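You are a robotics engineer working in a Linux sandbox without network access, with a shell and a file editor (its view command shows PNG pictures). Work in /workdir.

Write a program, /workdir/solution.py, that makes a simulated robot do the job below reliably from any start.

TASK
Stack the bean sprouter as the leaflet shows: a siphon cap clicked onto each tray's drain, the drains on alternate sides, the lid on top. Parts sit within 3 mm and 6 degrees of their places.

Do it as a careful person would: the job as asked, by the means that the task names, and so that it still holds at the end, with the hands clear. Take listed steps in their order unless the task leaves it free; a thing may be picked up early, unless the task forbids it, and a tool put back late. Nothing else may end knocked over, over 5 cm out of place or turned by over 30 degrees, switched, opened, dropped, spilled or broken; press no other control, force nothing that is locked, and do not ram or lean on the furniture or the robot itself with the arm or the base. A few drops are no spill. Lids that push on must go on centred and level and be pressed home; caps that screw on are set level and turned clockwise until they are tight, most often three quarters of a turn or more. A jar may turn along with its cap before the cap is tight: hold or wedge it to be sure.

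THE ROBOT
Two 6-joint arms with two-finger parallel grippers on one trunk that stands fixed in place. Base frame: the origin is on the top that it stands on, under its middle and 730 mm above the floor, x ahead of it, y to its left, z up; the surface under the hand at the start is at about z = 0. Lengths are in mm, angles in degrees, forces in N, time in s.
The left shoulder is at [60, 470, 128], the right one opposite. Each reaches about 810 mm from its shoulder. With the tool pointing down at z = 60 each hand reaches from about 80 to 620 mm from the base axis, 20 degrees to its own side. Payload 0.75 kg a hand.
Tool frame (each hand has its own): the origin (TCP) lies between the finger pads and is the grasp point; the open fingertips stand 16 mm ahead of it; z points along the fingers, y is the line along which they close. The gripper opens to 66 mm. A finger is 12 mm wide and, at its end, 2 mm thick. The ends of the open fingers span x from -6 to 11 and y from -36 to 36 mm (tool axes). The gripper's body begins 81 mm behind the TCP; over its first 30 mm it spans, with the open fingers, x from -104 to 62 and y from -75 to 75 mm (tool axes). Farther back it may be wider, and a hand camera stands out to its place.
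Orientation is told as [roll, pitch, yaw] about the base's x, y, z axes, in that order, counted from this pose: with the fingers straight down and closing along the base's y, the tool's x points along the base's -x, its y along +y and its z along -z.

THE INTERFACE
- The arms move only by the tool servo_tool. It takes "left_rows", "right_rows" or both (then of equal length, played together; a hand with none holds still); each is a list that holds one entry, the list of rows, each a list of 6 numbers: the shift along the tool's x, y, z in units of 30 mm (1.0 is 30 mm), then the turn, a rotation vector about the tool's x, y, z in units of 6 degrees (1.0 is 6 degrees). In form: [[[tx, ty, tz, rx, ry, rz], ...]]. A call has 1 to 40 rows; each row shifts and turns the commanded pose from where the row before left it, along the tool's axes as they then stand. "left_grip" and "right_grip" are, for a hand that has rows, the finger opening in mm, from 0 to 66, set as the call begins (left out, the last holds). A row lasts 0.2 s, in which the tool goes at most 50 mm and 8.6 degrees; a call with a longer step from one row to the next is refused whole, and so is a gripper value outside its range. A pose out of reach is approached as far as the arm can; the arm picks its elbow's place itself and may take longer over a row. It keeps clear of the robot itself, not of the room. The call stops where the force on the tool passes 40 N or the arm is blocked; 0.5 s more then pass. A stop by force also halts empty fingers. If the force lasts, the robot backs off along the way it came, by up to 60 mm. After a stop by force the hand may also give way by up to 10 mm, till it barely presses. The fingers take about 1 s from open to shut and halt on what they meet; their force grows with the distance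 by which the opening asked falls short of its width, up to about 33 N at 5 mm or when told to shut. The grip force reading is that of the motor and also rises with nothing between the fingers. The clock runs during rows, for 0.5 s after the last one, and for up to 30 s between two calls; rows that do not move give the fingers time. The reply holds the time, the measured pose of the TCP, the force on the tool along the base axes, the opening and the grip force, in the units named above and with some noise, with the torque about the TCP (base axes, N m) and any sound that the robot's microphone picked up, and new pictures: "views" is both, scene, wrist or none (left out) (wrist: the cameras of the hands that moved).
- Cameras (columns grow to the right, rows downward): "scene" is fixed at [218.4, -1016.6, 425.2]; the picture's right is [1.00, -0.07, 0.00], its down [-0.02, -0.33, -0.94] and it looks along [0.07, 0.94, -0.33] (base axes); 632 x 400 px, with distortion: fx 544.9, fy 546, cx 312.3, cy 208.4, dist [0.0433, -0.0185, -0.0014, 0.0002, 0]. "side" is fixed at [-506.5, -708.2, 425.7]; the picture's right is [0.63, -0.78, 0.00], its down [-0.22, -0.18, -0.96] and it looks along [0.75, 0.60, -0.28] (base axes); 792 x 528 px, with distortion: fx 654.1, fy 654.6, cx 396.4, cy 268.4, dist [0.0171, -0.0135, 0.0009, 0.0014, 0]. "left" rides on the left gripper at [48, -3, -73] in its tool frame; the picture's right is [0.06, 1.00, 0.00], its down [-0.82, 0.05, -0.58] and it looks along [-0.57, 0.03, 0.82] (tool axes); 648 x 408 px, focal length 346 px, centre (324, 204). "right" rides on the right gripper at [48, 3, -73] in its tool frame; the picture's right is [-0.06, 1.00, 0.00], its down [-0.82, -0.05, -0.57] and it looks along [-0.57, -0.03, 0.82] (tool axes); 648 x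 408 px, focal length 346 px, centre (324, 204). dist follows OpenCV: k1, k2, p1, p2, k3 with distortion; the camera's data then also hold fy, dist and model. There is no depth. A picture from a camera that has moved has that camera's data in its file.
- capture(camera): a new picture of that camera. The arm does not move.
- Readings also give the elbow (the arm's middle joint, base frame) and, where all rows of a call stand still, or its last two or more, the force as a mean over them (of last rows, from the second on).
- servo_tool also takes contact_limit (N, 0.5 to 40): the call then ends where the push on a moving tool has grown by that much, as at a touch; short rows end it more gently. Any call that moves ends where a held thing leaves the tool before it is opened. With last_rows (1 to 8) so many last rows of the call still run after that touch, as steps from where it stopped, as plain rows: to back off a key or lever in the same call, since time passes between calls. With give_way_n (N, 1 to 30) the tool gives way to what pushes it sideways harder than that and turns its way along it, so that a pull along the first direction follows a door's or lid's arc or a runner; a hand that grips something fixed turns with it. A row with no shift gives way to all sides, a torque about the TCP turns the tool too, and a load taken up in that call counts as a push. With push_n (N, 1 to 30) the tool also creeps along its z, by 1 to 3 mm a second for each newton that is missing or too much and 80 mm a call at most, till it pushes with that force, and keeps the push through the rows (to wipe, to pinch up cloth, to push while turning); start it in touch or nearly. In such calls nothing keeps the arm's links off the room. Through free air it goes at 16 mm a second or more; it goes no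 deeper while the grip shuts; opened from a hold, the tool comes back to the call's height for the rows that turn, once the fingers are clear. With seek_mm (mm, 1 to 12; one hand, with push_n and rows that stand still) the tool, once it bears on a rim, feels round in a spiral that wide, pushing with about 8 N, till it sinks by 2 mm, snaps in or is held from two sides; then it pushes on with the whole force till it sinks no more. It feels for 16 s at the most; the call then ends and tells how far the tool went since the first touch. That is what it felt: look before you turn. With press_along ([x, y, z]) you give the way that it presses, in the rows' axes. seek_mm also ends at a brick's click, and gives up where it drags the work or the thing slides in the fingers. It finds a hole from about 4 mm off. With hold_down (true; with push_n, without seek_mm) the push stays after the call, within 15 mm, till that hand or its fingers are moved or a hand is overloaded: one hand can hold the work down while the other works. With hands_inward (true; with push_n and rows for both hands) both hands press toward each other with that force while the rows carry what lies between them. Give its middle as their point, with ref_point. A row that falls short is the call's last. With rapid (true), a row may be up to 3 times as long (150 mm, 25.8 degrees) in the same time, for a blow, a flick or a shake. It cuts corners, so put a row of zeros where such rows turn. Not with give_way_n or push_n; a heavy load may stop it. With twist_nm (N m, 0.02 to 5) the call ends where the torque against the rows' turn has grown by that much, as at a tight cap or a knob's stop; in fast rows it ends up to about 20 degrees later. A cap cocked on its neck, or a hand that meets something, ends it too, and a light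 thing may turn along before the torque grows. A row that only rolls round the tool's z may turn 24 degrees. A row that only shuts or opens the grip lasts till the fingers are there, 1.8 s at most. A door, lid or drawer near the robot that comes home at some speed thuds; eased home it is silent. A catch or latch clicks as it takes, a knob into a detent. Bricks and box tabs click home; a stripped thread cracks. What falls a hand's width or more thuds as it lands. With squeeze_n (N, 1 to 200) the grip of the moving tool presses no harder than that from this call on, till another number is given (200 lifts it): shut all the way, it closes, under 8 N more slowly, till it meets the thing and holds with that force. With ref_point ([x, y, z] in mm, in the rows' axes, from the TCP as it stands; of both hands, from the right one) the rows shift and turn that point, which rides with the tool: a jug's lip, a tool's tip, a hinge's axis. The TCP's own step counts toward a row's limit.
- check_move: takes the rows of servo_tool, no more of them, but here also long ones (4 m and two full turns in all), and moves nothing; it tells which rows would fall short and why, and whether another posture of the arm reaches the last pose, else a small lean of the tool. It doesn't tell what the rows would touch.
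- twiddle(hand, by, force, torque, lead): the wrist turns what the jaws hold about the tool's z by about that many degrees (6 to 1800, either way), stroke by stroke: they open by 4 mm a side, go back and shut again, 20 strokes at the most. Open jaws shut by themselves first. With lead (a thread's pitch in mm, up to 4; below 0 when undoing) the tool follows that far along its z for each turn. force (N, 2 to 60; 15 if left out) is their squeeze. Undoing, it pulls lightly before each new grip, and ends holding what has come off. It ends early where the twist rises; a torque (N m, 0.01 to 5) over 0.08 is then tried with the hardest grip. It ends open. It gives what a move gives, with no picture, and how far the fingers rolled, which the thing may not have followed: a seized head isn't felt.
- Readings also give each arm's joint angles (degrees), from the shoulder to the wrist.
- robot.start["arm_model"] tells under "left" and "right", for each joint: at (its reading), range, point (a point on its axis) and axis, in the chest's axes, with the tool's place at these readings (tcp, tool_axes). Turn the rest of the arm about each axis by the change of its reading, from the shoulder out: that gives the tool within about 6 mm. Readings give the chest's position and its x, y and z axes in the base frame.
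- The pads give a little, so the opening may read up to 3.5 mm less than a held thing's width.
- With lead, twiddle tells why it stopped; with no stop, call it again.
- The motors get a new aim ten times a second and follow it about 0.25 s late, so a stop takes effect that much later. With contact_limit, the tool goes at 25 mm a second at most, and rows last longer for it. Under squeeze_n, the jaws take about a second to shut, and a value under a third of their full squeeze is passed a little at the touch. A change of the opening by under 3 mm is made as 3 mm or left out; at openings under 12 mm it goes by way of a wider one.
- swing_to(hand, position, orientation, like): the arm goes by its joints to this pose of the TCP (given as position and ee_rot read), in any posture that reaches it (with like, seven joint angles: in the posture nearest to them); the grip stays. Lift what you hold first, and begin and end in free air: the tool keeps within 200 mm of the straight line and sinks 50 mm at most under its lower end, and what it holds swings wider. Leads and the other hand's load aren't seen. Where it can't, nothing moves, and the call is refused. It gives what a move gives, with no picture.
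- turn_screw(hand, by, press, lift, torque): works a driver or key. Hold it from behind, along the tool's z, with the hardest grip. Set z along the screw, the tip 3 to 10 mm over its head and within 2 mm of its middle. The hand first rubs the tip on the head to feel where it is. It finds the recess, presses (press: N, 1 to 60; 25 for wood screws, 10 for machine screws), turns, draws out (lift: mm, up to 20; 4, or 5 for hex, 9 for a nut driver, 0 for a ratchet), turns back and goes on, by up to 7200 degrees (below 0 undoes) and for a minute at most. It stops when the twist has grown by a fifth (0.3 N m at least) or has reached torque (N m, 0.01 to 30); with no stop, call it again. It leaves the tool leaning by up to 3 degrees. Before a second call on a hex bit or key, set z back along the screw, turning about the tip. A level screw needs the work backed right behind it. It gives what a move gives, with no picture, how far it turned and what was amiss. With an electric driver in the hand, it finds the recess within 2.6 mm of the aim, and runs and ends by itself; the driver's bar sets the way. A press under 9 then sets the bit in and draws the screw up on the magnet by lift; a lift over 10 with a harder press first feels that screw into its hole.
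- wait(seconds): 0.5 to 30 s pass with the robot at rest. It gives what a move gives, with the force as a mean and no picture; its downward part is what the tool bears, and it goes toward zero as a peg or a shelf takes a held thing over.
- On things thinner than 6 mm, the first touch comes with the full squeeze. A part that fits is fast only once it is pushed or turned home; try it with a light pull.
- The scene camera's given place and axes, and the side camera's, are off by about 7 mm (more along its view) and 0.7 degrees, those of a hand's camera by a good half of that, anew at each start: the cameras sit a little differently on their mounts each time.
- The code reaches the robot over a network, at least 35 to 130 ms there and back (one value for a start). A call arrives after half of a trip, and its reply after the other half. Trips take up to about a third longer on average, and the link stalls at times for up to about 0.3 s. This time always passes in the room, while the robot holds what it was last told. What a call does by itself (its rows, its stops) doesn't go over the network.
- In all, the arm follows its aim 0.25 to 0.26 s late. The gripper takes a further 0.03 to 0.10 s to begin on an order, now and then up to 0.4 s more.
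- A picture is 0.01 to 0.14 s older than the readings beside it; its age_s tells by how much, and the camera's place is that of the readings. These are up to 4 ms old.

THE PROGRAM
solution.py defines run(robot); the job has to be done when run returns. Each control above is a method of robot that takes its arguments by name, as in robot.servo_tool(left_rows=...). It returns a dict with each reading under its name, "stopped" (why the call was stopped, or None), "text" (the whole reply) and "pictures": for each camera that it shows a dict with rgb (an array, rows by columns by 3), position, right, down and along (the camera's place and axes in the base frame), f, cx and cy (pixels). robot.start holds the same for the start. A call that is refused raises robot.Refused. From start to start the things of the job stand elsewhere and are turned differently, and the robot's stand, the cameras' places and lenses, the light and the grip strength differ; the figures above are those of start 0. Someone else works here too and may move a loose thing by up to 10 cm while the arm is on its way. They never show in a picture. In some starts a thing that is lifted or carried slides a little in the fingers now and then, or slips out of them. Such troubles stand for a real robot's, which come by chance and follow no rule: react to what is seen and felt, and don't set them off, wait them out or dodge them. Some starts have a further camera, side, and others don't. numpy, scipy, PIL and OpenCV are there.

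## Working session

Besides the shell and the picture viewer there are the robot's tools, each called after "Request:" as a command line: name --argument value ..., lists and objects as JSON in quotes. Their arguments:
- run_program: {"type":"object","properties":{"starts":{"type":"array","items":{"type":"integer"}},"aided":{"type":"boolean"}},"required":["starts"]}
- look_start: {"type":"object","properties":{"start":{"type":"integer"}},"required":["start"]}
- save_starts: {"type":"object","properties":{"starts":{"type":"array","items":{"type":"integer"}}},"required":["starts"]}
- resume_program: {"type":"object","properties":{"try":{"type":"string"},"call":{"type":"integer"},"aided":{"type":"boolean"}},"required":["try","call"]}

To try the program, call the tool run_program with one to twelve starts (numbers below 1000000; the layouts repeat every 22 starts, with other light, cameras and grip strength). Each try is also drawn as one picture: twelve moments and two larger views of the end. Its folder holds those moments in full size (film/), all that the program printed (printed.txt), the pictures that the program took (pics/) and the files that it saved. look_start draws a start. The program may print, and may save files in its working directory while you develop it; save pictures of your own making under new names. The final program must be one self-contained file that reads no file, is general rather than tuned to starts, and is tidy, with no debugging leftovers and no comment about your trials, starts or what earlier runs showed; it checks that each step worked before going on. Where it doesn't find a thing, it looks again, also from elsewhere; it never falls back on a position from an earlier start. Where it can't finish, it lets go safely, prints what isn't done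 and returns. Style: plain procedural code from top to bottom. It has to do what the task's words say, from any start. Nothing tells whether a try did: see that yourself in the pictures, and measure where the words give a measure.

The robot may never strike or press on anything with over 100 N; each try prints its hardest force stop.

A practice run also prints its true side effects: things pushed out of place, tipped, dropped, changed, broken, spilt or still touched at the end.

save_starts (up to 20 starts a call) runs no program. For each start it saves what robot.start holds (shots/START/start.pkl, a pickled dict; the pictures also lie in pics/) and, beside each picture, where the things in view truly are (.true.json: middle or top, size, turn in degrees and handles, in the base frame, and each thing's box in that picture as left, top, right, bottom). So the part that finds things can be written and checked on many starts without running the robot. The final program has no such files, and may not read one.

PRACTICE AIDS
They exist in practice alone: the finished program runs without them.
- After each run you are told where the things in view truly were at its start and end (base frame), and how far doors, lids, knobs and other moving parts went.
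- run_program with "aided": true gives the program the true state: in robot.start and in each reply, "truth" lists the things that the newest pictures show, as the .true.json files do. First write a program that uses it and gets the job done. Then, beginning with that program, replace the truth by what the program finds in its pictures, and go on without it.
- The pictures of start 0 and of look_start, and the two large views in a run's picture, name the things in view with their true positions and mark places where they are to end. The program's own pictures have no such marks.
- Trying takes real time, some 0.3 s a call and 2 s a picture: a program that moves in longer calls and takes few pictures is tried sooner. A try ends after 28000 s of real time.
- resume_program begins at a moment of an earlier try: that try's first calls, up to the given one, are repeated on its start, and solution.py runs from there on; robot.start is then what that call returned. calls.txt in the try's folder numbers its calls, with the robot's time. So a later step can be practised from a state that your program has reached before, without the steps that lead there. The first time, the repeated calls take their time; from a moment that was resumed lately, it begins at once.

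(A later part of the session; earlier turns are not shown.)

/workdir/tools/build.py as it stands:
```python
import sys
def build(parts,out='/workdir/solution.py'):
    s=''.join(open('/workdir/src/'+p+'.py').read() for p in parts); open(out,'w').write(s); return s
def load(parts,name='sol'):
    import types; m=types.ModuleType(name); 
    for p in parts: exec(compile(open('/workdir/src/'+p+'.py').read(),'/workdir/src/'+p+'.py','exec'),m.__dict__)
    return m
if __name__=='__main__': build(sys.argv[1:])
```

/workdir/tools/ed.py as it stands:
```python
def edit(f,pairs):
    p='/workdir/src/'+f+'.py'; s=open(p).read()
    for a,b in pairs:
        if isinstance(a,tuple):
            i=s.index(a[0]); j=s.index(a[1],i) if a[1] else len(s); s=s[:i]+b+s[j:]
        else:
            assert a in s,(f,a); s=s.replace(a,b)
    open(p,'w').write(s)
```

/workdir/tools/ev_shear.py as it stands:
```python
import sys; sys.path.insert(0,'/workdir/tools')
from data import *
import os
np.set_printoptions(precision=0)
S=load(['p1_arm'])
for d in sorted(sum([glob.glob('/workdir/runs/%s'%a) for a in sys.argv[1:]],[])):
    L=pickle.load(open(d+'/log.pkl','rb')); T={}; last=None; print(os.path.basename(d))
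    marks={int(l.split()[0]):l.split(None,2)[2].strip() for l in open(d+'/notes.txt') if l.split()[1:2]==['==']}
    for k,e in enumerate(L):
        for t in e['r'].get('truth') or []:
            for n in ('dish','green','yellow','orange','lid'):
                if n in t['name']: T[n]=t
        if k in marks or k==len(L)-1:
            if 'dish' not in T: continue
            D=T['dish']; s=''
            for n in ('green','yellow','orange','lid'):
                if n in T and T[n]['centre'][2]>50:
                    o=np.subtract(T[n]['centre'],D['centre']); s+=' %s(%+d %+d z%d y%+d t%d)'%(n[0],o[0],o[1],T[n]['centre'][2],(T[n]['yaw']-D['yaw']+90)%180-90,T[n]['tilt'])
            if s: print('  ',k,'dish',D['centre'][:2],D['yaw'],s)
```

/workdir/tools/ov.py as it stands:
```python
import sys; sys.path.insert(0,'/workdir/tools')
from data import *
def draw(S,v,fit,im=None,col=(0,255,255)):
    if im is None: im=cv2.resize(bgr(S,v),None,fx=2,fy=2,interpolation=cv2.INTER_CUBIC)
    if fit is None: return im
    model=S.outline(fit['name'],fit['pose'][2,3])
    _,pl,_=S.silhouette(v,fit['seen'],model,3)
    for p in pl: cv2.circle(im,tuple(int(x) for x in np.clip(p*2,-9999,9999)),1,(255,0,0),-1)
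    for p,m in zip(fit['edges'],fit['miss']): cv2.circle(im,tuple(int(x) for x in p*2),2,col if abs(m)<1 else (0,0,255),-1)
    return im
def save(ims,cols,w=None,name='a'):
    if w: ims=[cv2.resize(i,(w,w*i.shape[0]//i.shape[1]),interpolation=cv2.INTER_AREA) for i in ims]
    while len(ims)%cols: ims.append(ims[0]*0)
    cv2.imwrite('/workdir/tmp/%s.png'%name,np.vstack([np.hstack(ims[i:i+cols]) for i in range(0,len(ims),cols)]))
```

```bash
cd /workdir; export OMP_NUM_THREADS=1; awk '$1>=250' runs/023_start9/notes.txt | cut -c1-140; awk '$1>=40 && $1<=100' runs/023_start4/notes.txt | cut -c1-140; for s in 2 5 10 7 8; do echo $s; sed -n '/put the lid/,$p' runs/023_start$s/notes.txt | grep "ref\|part\|base"; done; python3 tools/ev_obs.py collect '023_*'; python3 tools/ev_obs.py q
```

```text
252 above [-0.9 0.9 -0.3 0.9 0.1 0.1] 0.99 0.28
258 grip orange 2.3 [0.3 1.1 1.2]
260 ref [-1.7 0.9 0.1 -0. 0.1 0.1] 0.83 0.8
262 part [-2.4 -3.4 30.4 1.6 0. 1. ] 0.77 'gap 31.9'
265 part [-1.2 -0.2 12. 0.4 -0.3 0.4] 0.77 'gap 12.7'
268 part [-0.4 0.9 13.3 0.6 -0.3 -0.1] 0.76 'gap 14.3'
270 part [ 0.7 0.8 2.1 -2.2 0.8 -0.9] 0.73 'gap 5.2'
273 part [-2.2 0.8 -0.5 0.2 -0.6 0.2] 0.76 'gap 1.3'
276 part [-2.9 4.4 2.3 1.6 -0.8 0.5] 0.75 'gap 4.8'
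276 >> Trying again: orange is not where it was.
286 found orange [269.4 -25.1 118.2] 6.249989535635222 1.196716606069946 1.5825117549624477
288 look orange [-0.7 0.7 0.6 0.2 0.4 0.2] 0.98 0.87 2.0
288 plan right 24 [ 0. -53.5 32. ] 0
291 above [-0.3 1.9 1.5 0.9 -0. -0. ] 0.96 0.25
299 grip orange 2.3 [-0.3 -0. 0.5]
301 >> Trying again: yellow is not where it was.
362 >> Giving up: the yellow is nowhere to be seen. Not done: stack the orange tray; click a cap into the orange tray; put the lid on; clear
46 == stack the green tray
48 look green [-1.6 -2.2 -2.4 -0.1 0. -0.1] 0.63 0.5 2.2
48 plan left 19 [ 0. 53.5 32. ] 10
51 above [ 1.5 2.3 0.2 0.6 -0.1 -0.2] 0.95 0.25
59 grip green 17.4 [ 0.5 -3.3 -2.2]
59 >> Trying again: green is not where it was.
71 found green [195.9 205.1 0.7] 7.4677442559078315 0.51117515089568 1.815438821338034
73 look green [-2.1 -1.5 -2. -0. -0.1 0. ] 0.62 0.51 2.2
73 plan left 18 [ 0. 53.5 32. ] 10
76 above [ 1.7 2. 0.2 0.4 -0.1 -0.2] 0.95 0.26
84 grip green 16.6 [ 0.9 -0.2 -1.9]
84 >> Trying again: green is not where it was.
96 found green [193. 207.1 0.4] 8.885583786669125 0.511682746022265 1.6042613747928203
98 look green [-0.3 -0.9 -0.4 -0.1 0.1 -0.1] 0.86 0.69 2.1
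98 plan left 17 [ 0. 53.5 32. ] 20
2
406 ref [-1.1 -0.2 1. 0.2 0.1 -0.1] 0.71 0.71
408 part [ 2.3 6.6 32.6 0.8 0.4 -1. ] 0.85 'gap 33.8'
412 part [ 1.3 0.6 11.8 0. 0.5 0.1] 0.8 'gap 12.4'
415 part [ 1.2 0.3 11.8 -0.4 0.4 0.1] 0.8 'gap 12.7'
418 part [ 0.7 0.9 -0.6 -0.1 -0.4 0.1] 0.75 'gap 0.2'
419 part [ 0.6 0.9 -0.6 -0.1 -0.4 0.1] 0.75 'gap 0.1'
419 base [ 0.3 1.6 -120. ] 0.33
421 part [-2.4 -1.2 -2.1 -0.6 0.7 -0.1] 0.72 'gap 1.7'
421 base [ 1. -1.8 -120. ] 0.32
426 part [-3.6 1.9 -2.4 -0.7 0.3 -0.2] 1.0 'gap 3.1'
5
363 ref [ 1.6 -0.1 0.5 0.1 -0.1 -0.1] 0.69 0.65
365 part [ 3.6 -2.1 17. -2.1 3.2 0.7] 0.6 'gap 23.1'
369 part [-4.2 1.3 12.6 -0.2 -0.6 0.1] 0.65 'gap 13.6'
375 part [-1.1 0.3 12.5 -0.1 -0.4 -0.1] 0.68 'gap 13.2'
377 part [-3.4 4.7 2. 1.7 0.8 -1. ] 0.78 'gap 4.8'
380 part [ 1.7 -1.5 -0.7 -0.3 -0.5 0.1] 0.78 'gap 1.3'
381 part [ 1.8 -1.6 -0.7 -0.3 -0.5 0.1] 0.78 'gap 1.4'
381 base [ -2.4 -1.8 -120. ] 0.48
384 part [ 2.1 2. -0.8 -0.3 -0.3 0.3] 0.78 'gap 1.9'
384 base [ 1. -2.6 -120. ] 0.47
389 part [ 2.1 2.4 -1.2 -0.3 -0.1 0.3] 0.85 'gap 2.2'
10
400 ref [-0.5 0.1 -0.5 0. -0.2 0.4] 0.82 0.82
402 part [-3.5 -2. 30.3 -1.8 0.7 0.4] 0.5 'gap 32.9'
406 part [-2.5 -0.5 12. 0.6 -0.4 -0.9] 0.48 'gap 13.1'
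414 part [-1.9 0.2 12.9 0.2 -0.4 -0.1] 0.55 'gap 13.6'
416 part [ 1.3 -0.2 2. -0.5 -1.3 0.2] 0.5 'gap 4.2'
419 part [ 2.4 2.3 -0.7 -0.5 -0.1 0.7] 0.55 'gap 2.3'
420 part [ 2.7 2.1 -0.6 -0.7 -0.1 0.9] 0.55 'gap 2.4'
420 base None
423 part [ 4. 2.6 -0.6 -0.4 -0.5 0.3] 0.92 'gap 3.8'
7
420 ref [-1.8 0.5 -0. -0. -0.2 0.4] 0.9 0.9
422 part [-3.6 2.4 32.3 -1.3 0.7 -0.4] 0.52 'gap 34.4'
426 part [-2.4 1. 10.1 -0.2 -0.1 0.1] 0.52 'gap 10.4'
431 part [ 0.1 0.2 12.9 -0.1 -0.9 -0.2] 0.52 'gap 14.1'
434 part [-0.5 0.1 0.5 0.2 0.7 0.1] 0.55 'gap 1.6'
435 part [-0.5 -0.3 0.4 -0.3 0.6 0.5] 0.57 'gap 1.4'
435 base [ 0.3 2.2 -120. ] 0.24
438 part [ 0.1 -2.8 3.9 -0.5 -0.2 0. ] 0.57 'gap 4.5'
438 base [ -1.8 4.3 -120. ] 0.27
443 part [ 3. -1.4 -1.9 -0.5 -0.5 -0.5] 1.0 'gap 2.3'
8
394 ref [-1.1 -1.1 1.1 0. -0.1 -1.4] 0.46 0.46
396 part [-0.5 3.5 32.3 -1.2 1.7 -0.8] 0.55 'gap 35.6'
400 part [-3.1 1.7 12. -0.1 -0.5 -0.2] 0.5 'gap 12.8'
404 part [-0. 0.3 11.4 -0.5 -0.4 0.2] 0.55 'gap 12.3'
406 part [ 2.3 2.1 3.6 -0.3 0.2 0.4] 0.55 'gap 4.2'
409 part [ 2.4 -1.9 -0.4 0.3 0.2 0.4] 0.55 'gap 2.0'
410 part [ 2.4 -1.7 -0.5 0.6 0.1 0.2] 0.55 'gap 1.9'
410 base None
413 part [ 2.2 -2.3 -3.4 -0.5 0.2 0.7] 0.78 'gap 2.2'
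('after', 'green') 8 mean [2.23, -0.16, 0.04, 1.05, 0.96] sd [0.68, 0.38, 0.57, 0.69, 0.03] min match 0.89
('after', 'lid') 7 mean [1.59, 0.24, -1.53, 0.92, 0.88] sd [0.95, 0.88, 0.94, 0.47, 0.09] min match 0.75
('after', 'orange') 8 mean [-1.13, 0.14, 0.48, 0.93, 0.77] sd [1.43, 0.64, 1.06, 0.42, 0.05] min match 0.68
('after', 'yellow') 8 mean [-0.04, -0.07, 0.13, 0.29, 0.97] sd [0.63, 0.64, 0.24, 0.23, 0.03] min match 0.88
('ref', 'green') 8 mean 0.86 sd 0.08 min match 0.70
('ref', 'lid') 7 mean 0.77 sd 0.11 min match 0.53
('ref', 'orange') 9 mean 0.86 sd 0.17 min match 0.40
('ref', 'yellow') 8 mean 0.97 sd 0.03 min match 0.90
('set', 'green') 42 mean [2.31, -0.3, 0.29, 0.06, 0.87] sd [0.86, 0.46, 0.67, 0.72, 0.03] min match 0.79
('set', 'lid') 43 mean [1.66, 0.15, -1.02, 0.07, 0.67] sd [1.91, 0.84, 1.61, 0.74, 0.12] min match 0.47
('set', 'orange') 42 mean [-0.06, 0.19, 0.22, 0.08, 0.71] sd [1.56, 0.67, 1.01, 0.77, 0.1] min match 0.42
('set', 'yellow') 39 mean [0.16, 0.08, 0.36, -0.18, 0.87] sd [0.62, 0.52, 0.42, 0.5, 0.06] min match 0.67
```

```bash
cd /workdir; wc -l src/*.py; cat tools/mk.sh
```

```text
   39 src/dev.py
  278 src/p1_arm.py
  188 src/p2_plan.py
  291 src/p3_vision.py
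  149 src/p4_survey.py
  100 src/p4b_caps.py
  220 src/p5_move.py
  633 src/p6_steps.py
   30 src/x_cap.py
   65 src/x_nest.py
   15 src/x_press.py
   19 src/x_probe.py
   30 src/x_slip.py
   36 src/x_survey.py
   25 src/x_sysid.py
 2118 total
cd /workdir; python3 tools/build.py p1_arm p2_plan p3_vision p4_survey p4b_caps p5_move p6_steps "$@" dev; python3 -c "import solution"
```

```bash
cd /workdir; cat src/p1_arm.py src/p2_plan.py
```

```text
"""Stacks the bean sprouter: three trays with their siphon caps on the dish, the lid on top.

Lengths are in mm and angles in degrees. Poses are 4 x 4 matrices in the base frame.
"""
import cv2
import numpy as np
from scipy.spatial.transform import Rotation

robot = None
HANDS = ('left', 'right')
OTHER = {'left': 'right', 'right': 'left'}
SIDE = {'left': -1, 'right': 1}
UP = np.array([0., 0., 1.])


class GiveUp(Exception):
    """The job cannot go on."""


class Retry(Exception):
    """A step did not work and has to be begun anew."""


# ---------------------------------------------------------------- geometry

def turn(axis, angle):
    """Pose that turns about the x (0), y (1) or z (2) axis."""
    c, s = np.cos(np.radians(angle)), np.sin(np.radians(angle))
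    i, j = (axis + 1) % 3, (axis + 2) % 3
    pose = np.eye(4)
    pose[i, i], pose[i, j], pose[j, i], pose[j, j] = c, -s, s, c
    return pose


def shift(x, y, z):
    pose = np.eye(4)
    pose[:3, 3] = x, y, z
    return pose


def inverse(pose):
    back = np.eye(4)
    back[:3, :3] = pose[:3, :3].T
    back[:3, 3] = -pose[:3, :3].T @ pose[:3, 3]
    return back


def carry(pose, points):
    return np.asarray(points, float) @ pose[:3, :3].T + pose[:3, 3]


def from_steps(steps):
    """Pose from a shift and a rotation vector."""
    pose = shift(*steps[:3])
    pose[:3, :3] = cv2.Rodrigues(np.radians(np.array(steps[3:], float)))[0]
    return pose


def to_steps(pose):
    return np.r_[pose[:3, 3], np.degrees(Rotation.from_matrix(pose[:3, :3]).as_rotvec())]


def from_axes(x, y, z, place):
    pose = shift(*place)
    u, _, v = np.linalg.svd(np.column_stack([x, y, z]))
    pose[:3, :3] = u @ v
    return pose


def unit(vector):
    return vector / (np.linalg.norm(vector, axis=-1, keepdims=True) + 1e-9)


def wrap(angle):
    return (angle + 180) % 360 - 180


def heading(vector):
    return np.degrees(np.arctan2(vector[1], vector[0]))


def lean(pose):
    return np.degrees(np.arccos(np.clip(pose[2, 2], -1, 1)))


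def level(pose, z):
    """The same pose, upright and at height z."""
    return shift(pose[0, 3], pose[1, 3], z) @ turn(2, heading(pose[:3, 0]))


# ---------------------------------------------------------------- the arms

DOWN = turn(1, 180)
PAD = shift(3, 0, 10)
FLANGE = shift(199.7, 0, 0) @ turn(1, -90) @ DOWN
JOINT_LOW = np.array([-150, -60, 24, -150, 14, -171])
JOINT_HIGH = np.array([150, 66, 165, 150, 122, 171])
FRICTION = np.array([.17, .55, .35, .17, .25, .15])
STIFFNESS = np.array([1., 4, 4, .3, .7, .3])
MOUNT = {hand: from_axes([-.0599 * s, .9982, 0], [-.8166, -.0489 * s, -.5752], [-.5741, -.0344 * s, .818],
                         [47.7, 2.9 * s, -73]) for hand, s in SIDE.items()}

reading, sounds = {}, []
arm = {hand: {'zero': np.zeros(6), 'sag': np.zeros(6), 'mount': MOUNT[hand], 'grip': 66, 'load': None, 'barred': []}
       for hand in HANDS}


def chain(hand, q):
    """Tool pose, and a point on and the axis of each joint."""
    waist = shift(60, -470 * SIDE[hand], 128) @ turn(2, q[0])
    elbow = waist @ turn(1, q[1]) @ shift(59.55, 0, 300) @ turn(1, q[2] - 90)
    wrist = elbow @ shift(300, 0, 0) @ turn(0, q[3]) @ turn(1, q[4])
    points = np.array([f[:3, 3] for f in (waist, waist, elbow, elbow, wrist, wrist)])
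    axes = np.array([UP, waist[:3, 1], waist[:3, 1], elbow[:3, 0], wrist[:3, 1], wrist[:3, 0]])
    return wrist @ turn(0, q[5]) @ FLANGE, points, axes


def forward(hand, q):
    return chain(hand, q)[0]


def solve(hand, pose):
    """Joint angles for a tool pose; the arm is stretched if the pose is too far."""
    d = pose[:3, 3] - 199.7 * pose[:3, 2] - [60, -470 * SIDE[hand], 128]
    upper, crank, span = np.hypot(59.55, 300), np.arctan2(59.55, 300), np.linalg.norm(d)
    at_shoulder = np.arccos(np.clip((upper ** 2 + span ** 2 - 300 ** 2) / (2 * upper * span), -1, 1))
    at_elbow = np.arccos(np.clip((upper ** 2 + 300 ** 2 - span ** 2) / (600 * upper), -1, 1))
    q = np.degrees([np.arctan2(d[1], d[0]), np.arctan2(np.hypot(d[0], d[1]), d[2]) - at_shoulder - crank,
                    np.pi - at_elbow + crank])
    m = (turn(2, q[0]) @ turn(1, q[1] + q[2] - 90))[:3, :3].T @ pose[:3, :3] @ FLANGE[:3, :3].T
    return np.r_[q, np.degrees([np.arctan2(m[1, 0], -m[2, 0]), np.arccos(np.clip(m[0, 0], -1, 1)),
                                np.arctan2(m[0, 1], m[0, 2])])]


def in_range(q):
    """Degrees left to the nearest joint limit."""
    return min((q - JOINT_LOW).min(), (JOINT_HIGH - q).min())


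def gravity(hand, q):
    """Torque of the arm's weight on each joint, in N m."""
    pose, points, axes = chain(hand, q)
    shoulder, elbow, wrist = points[::2]
    places = np.array([shoulder + .68 * (elbow - shoulder), elbow + .35 * (wrist - elbow),
                       elbow + .84 * (wrist - elbow), wrist + 47 * pose[:3, 2],
                       wrist + 118 * pose[:3, 2] - 12 * pose[:3, 0]])
    borne = np.triu(np.tile([.79, .32, .41, .11, .6], (6, 1)), -1)
    lever = borne @ places - borne.sum(1)[:, None] * points
    return 9.81e-3 * (lever[:, 0] * axes[:, 1] - lever[:, 1] * axes[:, 0])


def bend(hand, q):
    """True joint angles less those that the motors read."""
    return arm[hand]['zero'] + arm[hand]['sag'] * gravity(hand, q)


def to_motors(hand, q):
    return q - bend(hand, q - bend(hand, q))


def motors(hand):
    pose = shift(*reading[hand + '_position'])
    pose[:3, :3] = Rotation.from_euler('xyz', reading[hand + '_ee_rot'], degrees=True).as_matrix()
    return solve(hand, pose @ DOWN)


def joints(hand):
    q = motors(hand)
    return q + bend(hand, q)


def tool(hand):
    return forward(hand, joints(hand))


def opening(hand):
    return reading[hand + '_grip_width']


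def lead(hand, q, sense):
    """How far the command has to be ahead of joints that move in the given sense."""
    load = gravity(hand, q)[1]
    ahead = FRICTION * sense + arm[hand]['bias']
    ahead[1] += .08 * abs(load) * sense[1] + .8 - .18 * load
    return ahead


def begin_arms():
    reading.update(robot.start)
    for hand in HANDS:
        arm[hand].update(bias=np.zeros(6), sense=np.zeros(6))
        q = motors(hand)
        arm[hand]['command'] = forward(hand, q + lead(hand, q, np.zeros(6)))


def send(hand, poses, grip=None):
    """Commands a run of tool poses. Returns why the arm was stopped, or None."""
    state, rows, options = arm[hand], [], {}
    for pose in poses:
        step = to_steps(inverse(state['command']) @ pose)
        count = int(max(np.linalg.norm(step[:3]) / 45, np.linalg.norm(step[3:]) / 8)) + 1
        for left in range(count, 0, -1):
            step = to_steps(inverse(state['command']) @ pose) / left
            rows.append([float(v) for v in step / [30, 30, 30, 6, 6, 6]])
            state['command'] = state['command'] @ from_steps(step)
    if grip is not None:
        state['grip'] = options[hand + '_grip'] = float(grip)
    for first in range(0, len(rows), 40):
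        options[hand + '_rows'] = [rows[first:first + 40]]
        reading.update(robot.servo_tool(**options))
        sounds.append(str(reading.pop('heard', '')))
        if reading['stopped']:
            state.update(command=forward(hand, motors(hand)), bias=np.zeros(6))
            return reading['stopped']
        if 'out of reach' in reading['text']:
            state['bias'] = np.zeros(6)
            state['command'] = forward(hand, motors(hand) + lead(hand, motors(hand), state['sense']))
            return 'a pose was out of reach'
    return None


def follow(hand, path, speed=30., grip=None):
    """Moves through true joint positions, easing in and out; speed is in mm a row."""
    state = arm[hand]
    path = np.array([motors(hand)] + [to_motors(hand, q) for q in path])
    places = np.array([forward(hand, q)[:3, 3] for q in path])
    length = np.maximum(np.linalg.norm(np.diff(places, axis=0), axis=1), 4.5 * np.abs(np.diff(path, axis=0)).max(1))
    length = np.r_[0, np.cumsum(length + 1e-6)]
    share = np.linspace(0, 1, int(1.4 * length[-1] / speed) + 2)[1:]
    poses, last = [], path[0]
    for at in length[-1] * (share - .12 * np.sin(2 * np.pi * share)):
        q = np.array([np.interp(at, length, column) for column in path.T])
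        moves = np.abs(q - last) > .15
        state['sense'] = np.where(moves, np.sign(q - last), state['sense'])
        last = np.where(moves, q, last)
        poses.append(forward(hand, q + lead(hand, q, state['sense'])))
    return send(hand, poses + poses[-1:], grip)


def line(hand, start, end, step=12.):
    """Joint positions along a straight line between two tool poses."""
    rotation = to_steps(inverse(start) @ end)[3:]
    way = end[:3, 3] - start[:3, 3]
    count = int(max(np.linalg.norm(way) / step, np.linalg.norm(rotation) / 6)) + 1
    return [solve(hand, shift(*(way * share)) @ start @ from_steps(np.r_[0, 0, 0, rotation * share]))
            for share in np.linspace(0, 1, count + 1)[1:]]


def learn_lead(hand):
    """Takes note of how far the arm trails its command. The tool has to be in free air."""
    state, q = arm[hand], motors(hand)
    state['bias'] += solve(hand, state['command']) - q - lead(hand, q, state['sense'])


def settle(hand, pose, within, rounds, height=1.):
    """Works the friction's lag off, in free air, until pads and load are at the pose; height weighs an error in z."""
    state, goal = arm[hand], to_motors(hand, solve(hand, pose))
    points = np.vstack([PAD[:3, 3], load_points(hand)])
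    for _ in range(rounds):
        if np.linalg.norm((carry(tool(hand), points) - carry(pose, points)) * [1, 1, height], axis=1).max() < within:
            break
        error = goal - motors(hand)
        if np.abs(error).max() > 20:
            return 'it does not follow'
        active = np.abs(error) > [.08, .1, .1, .2, .2, .3]
        sense = np.where(active, np.sign(error), state['sense'])
        slack = lead(hand, goal, sense) - lead(hand, goal, state['sense'])
        command = solve(hand, state['command']) + error * [.7, 1, .9, .6, .6, .7] + slack * [.3, .85, .6, .2, .3, .2]
        state['sense'] = sense
        stopped = send(hand, [forward(hand, command)] * 2)
        if stopped:
            return stopped
    learn_lead(hand)
    return None


def set_grip(hand, width):
    return send(hand, [arm[hand]['command']] * 5, width)


# ---------------------------------------------------------------- the things and the room

TRAYS = ('green', 'yellow', 'orange')
BELOW = {'green': 'dish', 'yellow': 'green', 'orange': 'yellow', 'lid': 'orange'}
TOP = {'dish': 45., 'green': 46., 'yellow': 46., 'orange': 46., 'lid': 10.}
FOOT = 6.
FLOOR = 8.
DRAIN = np.array([45., 0., 25.])
CAP_RADIUS, CAP_LENGTH = 9., 23.

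where = {}
stack = ['dish']
capped = []
lost = []
setbacks = []
chance = np.random.default_rng(0)


def whim(size):
    """A random amount that grows with each setback, so that a step that went wrong is tried in another way."""
    return size * min(len(setbacks), 3) * chance.normal()


def box_points(low, high, spacing):
    """Points on the surface of a box."""
    ticks = [np.linspace(a, b, int((b - a) / spacing) + 2) for a, b in zip(low, high)]
    grid = np.stack(np.meshgrid(*ticks), -1).reshape(-1, 3)
    return grid[((grid == low) | (grid == high)).any(1)]


def solids(name):
    """A thing's boxes in its own frame, as (low corner, high corner, rounding)."""
    if name.startswith('cap'):
        return [((0, 0, -4), (0, 0, 4), 10)]
    if name == 'lid':
        return [((-75, -55, 0), (75, 55, 10), 0), ((-25, -8, 10), (25, 8, 30), 0)]
    if name == 'rack':
        return [((-70, -20, 0), (70, 20, 10), 0), ((-48, -3, 10), (48, 3, 17), 0)]
    if name == 'leaflet':
        return [((-210, -96.5 + .73 * z, z), (210, 96.5, z + 15), 0) for z in range(0, 265, 15)]
    top = TOP[name]
    return [((-75, -55, 0), (75, 55, FLOOR), 0), ((-75, -55, 0), (-72, 55, top), 0), ((72, -55, 0), (75, 55, top), 0),
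            ((-75, -55, 0), (75, -52, top), 0), ((-75, 52, 0), (75, 55, top), 0)]


HAND_BODY = [((-30, -62, -111), (25, 62, -81), 0), ((-32, -30, -200), (27, 30, -111), 0),
             ((-104, -24, -145), (-30, 24, -96), 0), ((36, -14, -100), (62, 14, -72), 0)]
BODY_POINTS = np.vstack([box_points(low, high, 24) for low, high, _ in HAND_BODY])


def hand_points(width):
    """Points on the fingers and on the gripper's body, in the tool frame."""
    z = np.r_[np.arange(16, -40, -5.), -50, -60, -70, -81]
    back, front = np.maximum(-1.4 + .365 * (z - 16), -28), np.minimum(8.3 - .205 * (z - 16), 22)
    fingers = [np.column_stack([x, side * (width / 2 + y), z]) for side in (-1, 1) for x in (back, front)
               for y in (0 * z, 2.1 - .425 * (z - 16))]
    return np.vstack(fingers + [BODY_POINTS])


def rod(start, end, radius):
    along = unit(end - start)
    across = unit(np.cross(along, [.6, .8, .01]))
    pose = from_axes(along, across, np.cross(along, across), start)
    return pose, (0, 0, 0), (np.linalg.norm(end - start), 0, 0), radius


def as_boxes(boxes):
    """Axes, middles, half sizes and roundings of boxes that are given as (pose, low, high, rounding)."""
    poses, low, high, rounding = (np.array(column, float) for column in zip(*boxes))
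    middle = np.einsum('bij,bj->bi', poses[:, :3, :3], (low + high) / 2) + poses[:, :3, 3]
    return poses[:, :3, :3], middle, (high - low) / 2, rounding


def arm_boxes(hand, at=None):
    """An arm with its load and a margin; its tool may be thought elsewhere."""
    pose, points, _ = chain(hand, joints(hand) if at is None else solve(hand, at))
    boxes = [(pose, low, high, 25) for low, high, _ in HAND_BODY] + [(pose, (-10, -40, -81), (10, 40, 16), 25)]
    if arm[hand]['load']:
        boxes += [(pose @ arm[hand]['held'], *solid) for solid in solids(arm[hand]['load'])]
    return boxes + [rod(points[0], points[2], 70), rod(points[2], points[4], 55)]


def obstacles(hand, without=(), placed=None, other_at=None):
    """All that this hand has to keep clear of, but for the table. Things and the other tool may be thought elsewhere."""
    here = np.eye(4)
    boxes = [(here, (0, 0, 0), (0, 0, 20), 48), (here, (-30, 0, 0), (0, 0, 700), 25),
             (here, (-900, 580, 0), (900, 900, 900), 0)]
    for y in (-470, 470):
        boxes += [(shift(60, y, 0) @ turn(2, a), (-108, -62, 0), (108, 62, 88), 7) for a in (0, 60, 120)]
        boxes.append((here, (60, y, 0), (60, y, 165), 68))
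    boxes += arm_boxes(OTHER[hand], other_at)
    if 'leaflet' not in where:
        boxes += [(here, (390 + .73 * z, -330, z), (700, 330, z + 15), 0) for z in range(0, 265, 15)]
    for name, pose in {**where, **(placed or {})}.items():
        if name not in without and name not in (arm['left']['load'], arm['right']['load']):
            boxes += [(pose, *solid) for solid in solids(name)]
    return as_boxes(boxes)


def distances(points, boxes):
    """Distance from each point to the nearest box."""
    axes, middle, half, rounding = boxes
    beyond = np.abs((points[None] - middle[:, None]) @ axes) - half[:, None]
    outside = np.sqrt((np.maximum(beyond, 0) ** 2).sum(2))
    return (outside + np.minimum(beyond.max(2), 0) - rounding[:, None]).min(0)


def load_points(hand):
    name = arm[hand]['load']
    if name is None:
        return np.zeros((0, 3))
    points = [box_points(np.subtract(low, r), np.add(high, r), 22) for low, high, r in solids(name)]
    return carry(arm[hand]['held'], np.vstack(points))


def clearance(hand, path, boxes, shape, table=True, spare=0):
    """Least room that the arm and the points of its tool have along joint positions."""
    least, barred = 99., [q for q in arm[hand]['barred'] if np.abs(q - joints(hand)).max() > 9]
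    for q in path:
        if in_range(q) < spare or any(np.abs(q - other).max() < 6 for other in barred):
            return -50
        pose, points, _ = chain(hand, q)
        outline = carry(pose, shape)
        crank = points[0] + (turn(2, q[0]) @ turn(1, q[1]))[:3, 2] * 300
        links = np.vstack([crank, np.linspace(points[2], points[4], 7)])
        room = distances(np.vstack([links, outline]), boxes)
        room[:8] -= [42] + [35] * 7
        folded = distances(outline, (np.eye(3)[None], np.array([(points[0] + points[2]) / 2]),
                                     np.array([[0, 0, 60.]]), np.array([65.])))
        least = min(least, room.min(), folded.min(), outline[:, 2].min() if table else 99)
        if least < -20:
            break
    return least


def between(hand, start, end):
    """Joint positions from one to the other; a tray is kept level on the way."""
    path = list(np.linspace(start, end, int(np.abs(end - start).max() / 4) + 2)[1:])
    if arm[hand]['load'] in TRAYS:
        held = arm[hand]['held']
        trays = [forward(hand, q) @ held for q in path[:-1]]
        path[:-1] = [solve(hand, level(tray, tray[2, 3]) @ inverse(held)) for tray in trays]
    return path


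def find_way(hand, goal):
    """Joint positions that lead up, across and down to the goal, as low as there is room for; None if there are none."""
    boxes, shape = obstacles(hand), np.vstack([hand_points(max(arm[hand]['grip'], opening(hand))), load_points(hand)])

    def room(path):
        return clearance(hand, path, boxes, shape, spare=min(0, in_range(joints(hand)) - 1))

    def rise(pose):
        """The way straight up, as far as it is within reach and gets no tighter."""
        path = [solve(hand, pose)]
        least = min(16, room(path) - 2) if room(path) > 2 else -40
        for z in np.arange(15, 330 - pose[2, 3], 15):
            q = solve(hand, shift(0, 0, z) @ pose)
            if room([q]) < least:
                break
            path.append(q)
        return path

    def upto(path, z):
        return path[:1] + [q for q in path[1:] if forward(hand, q)[2, 3] < z]

    if room([solve(hand, goal)]) < 0:
        return None
    out, back = rise(tool(hand)), rise(goal)
    tries = [(z, None) for z in range(0, 360, 30)]
    tries += [(chance.uniform(100, 300), chance.normal([0, -10, 0, 0, 0, 0], [25, 18, 18, 15, 15, 30])) for _ in range(60)]
    for need in (16, 6, 0):
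        for z, detour in tries:
            up, down = upto(out, z), upto(back, z)[::-1]
            via = (up[-1] + down[0]) / 2 + (0 if detour is None else detour)
            over = up[-1:] + between(hand, up[-1], via) + between(hand, via, down[0])
            if np.abs(np.diff(over, axis=0)).max() < 25 and room(over) >= need:
                return up[1:] + over[1:] + down[1:]
    return None


def view_pose(hand, target, bearing, slant, distance, aim=20):
    """Tool pose from which the camera has the target just above the fingers; slant is counted from straight down."""
    sight = turn(2, bearing) @ turn(1, -slant)
    camera = np.asarray(target, float) + distance * sight[:3, 2]
    return shift(*camera) @ sight @ turn(1, aim) @ DOWN @ shift(*-MOUNT[hand][:3, 3])
```

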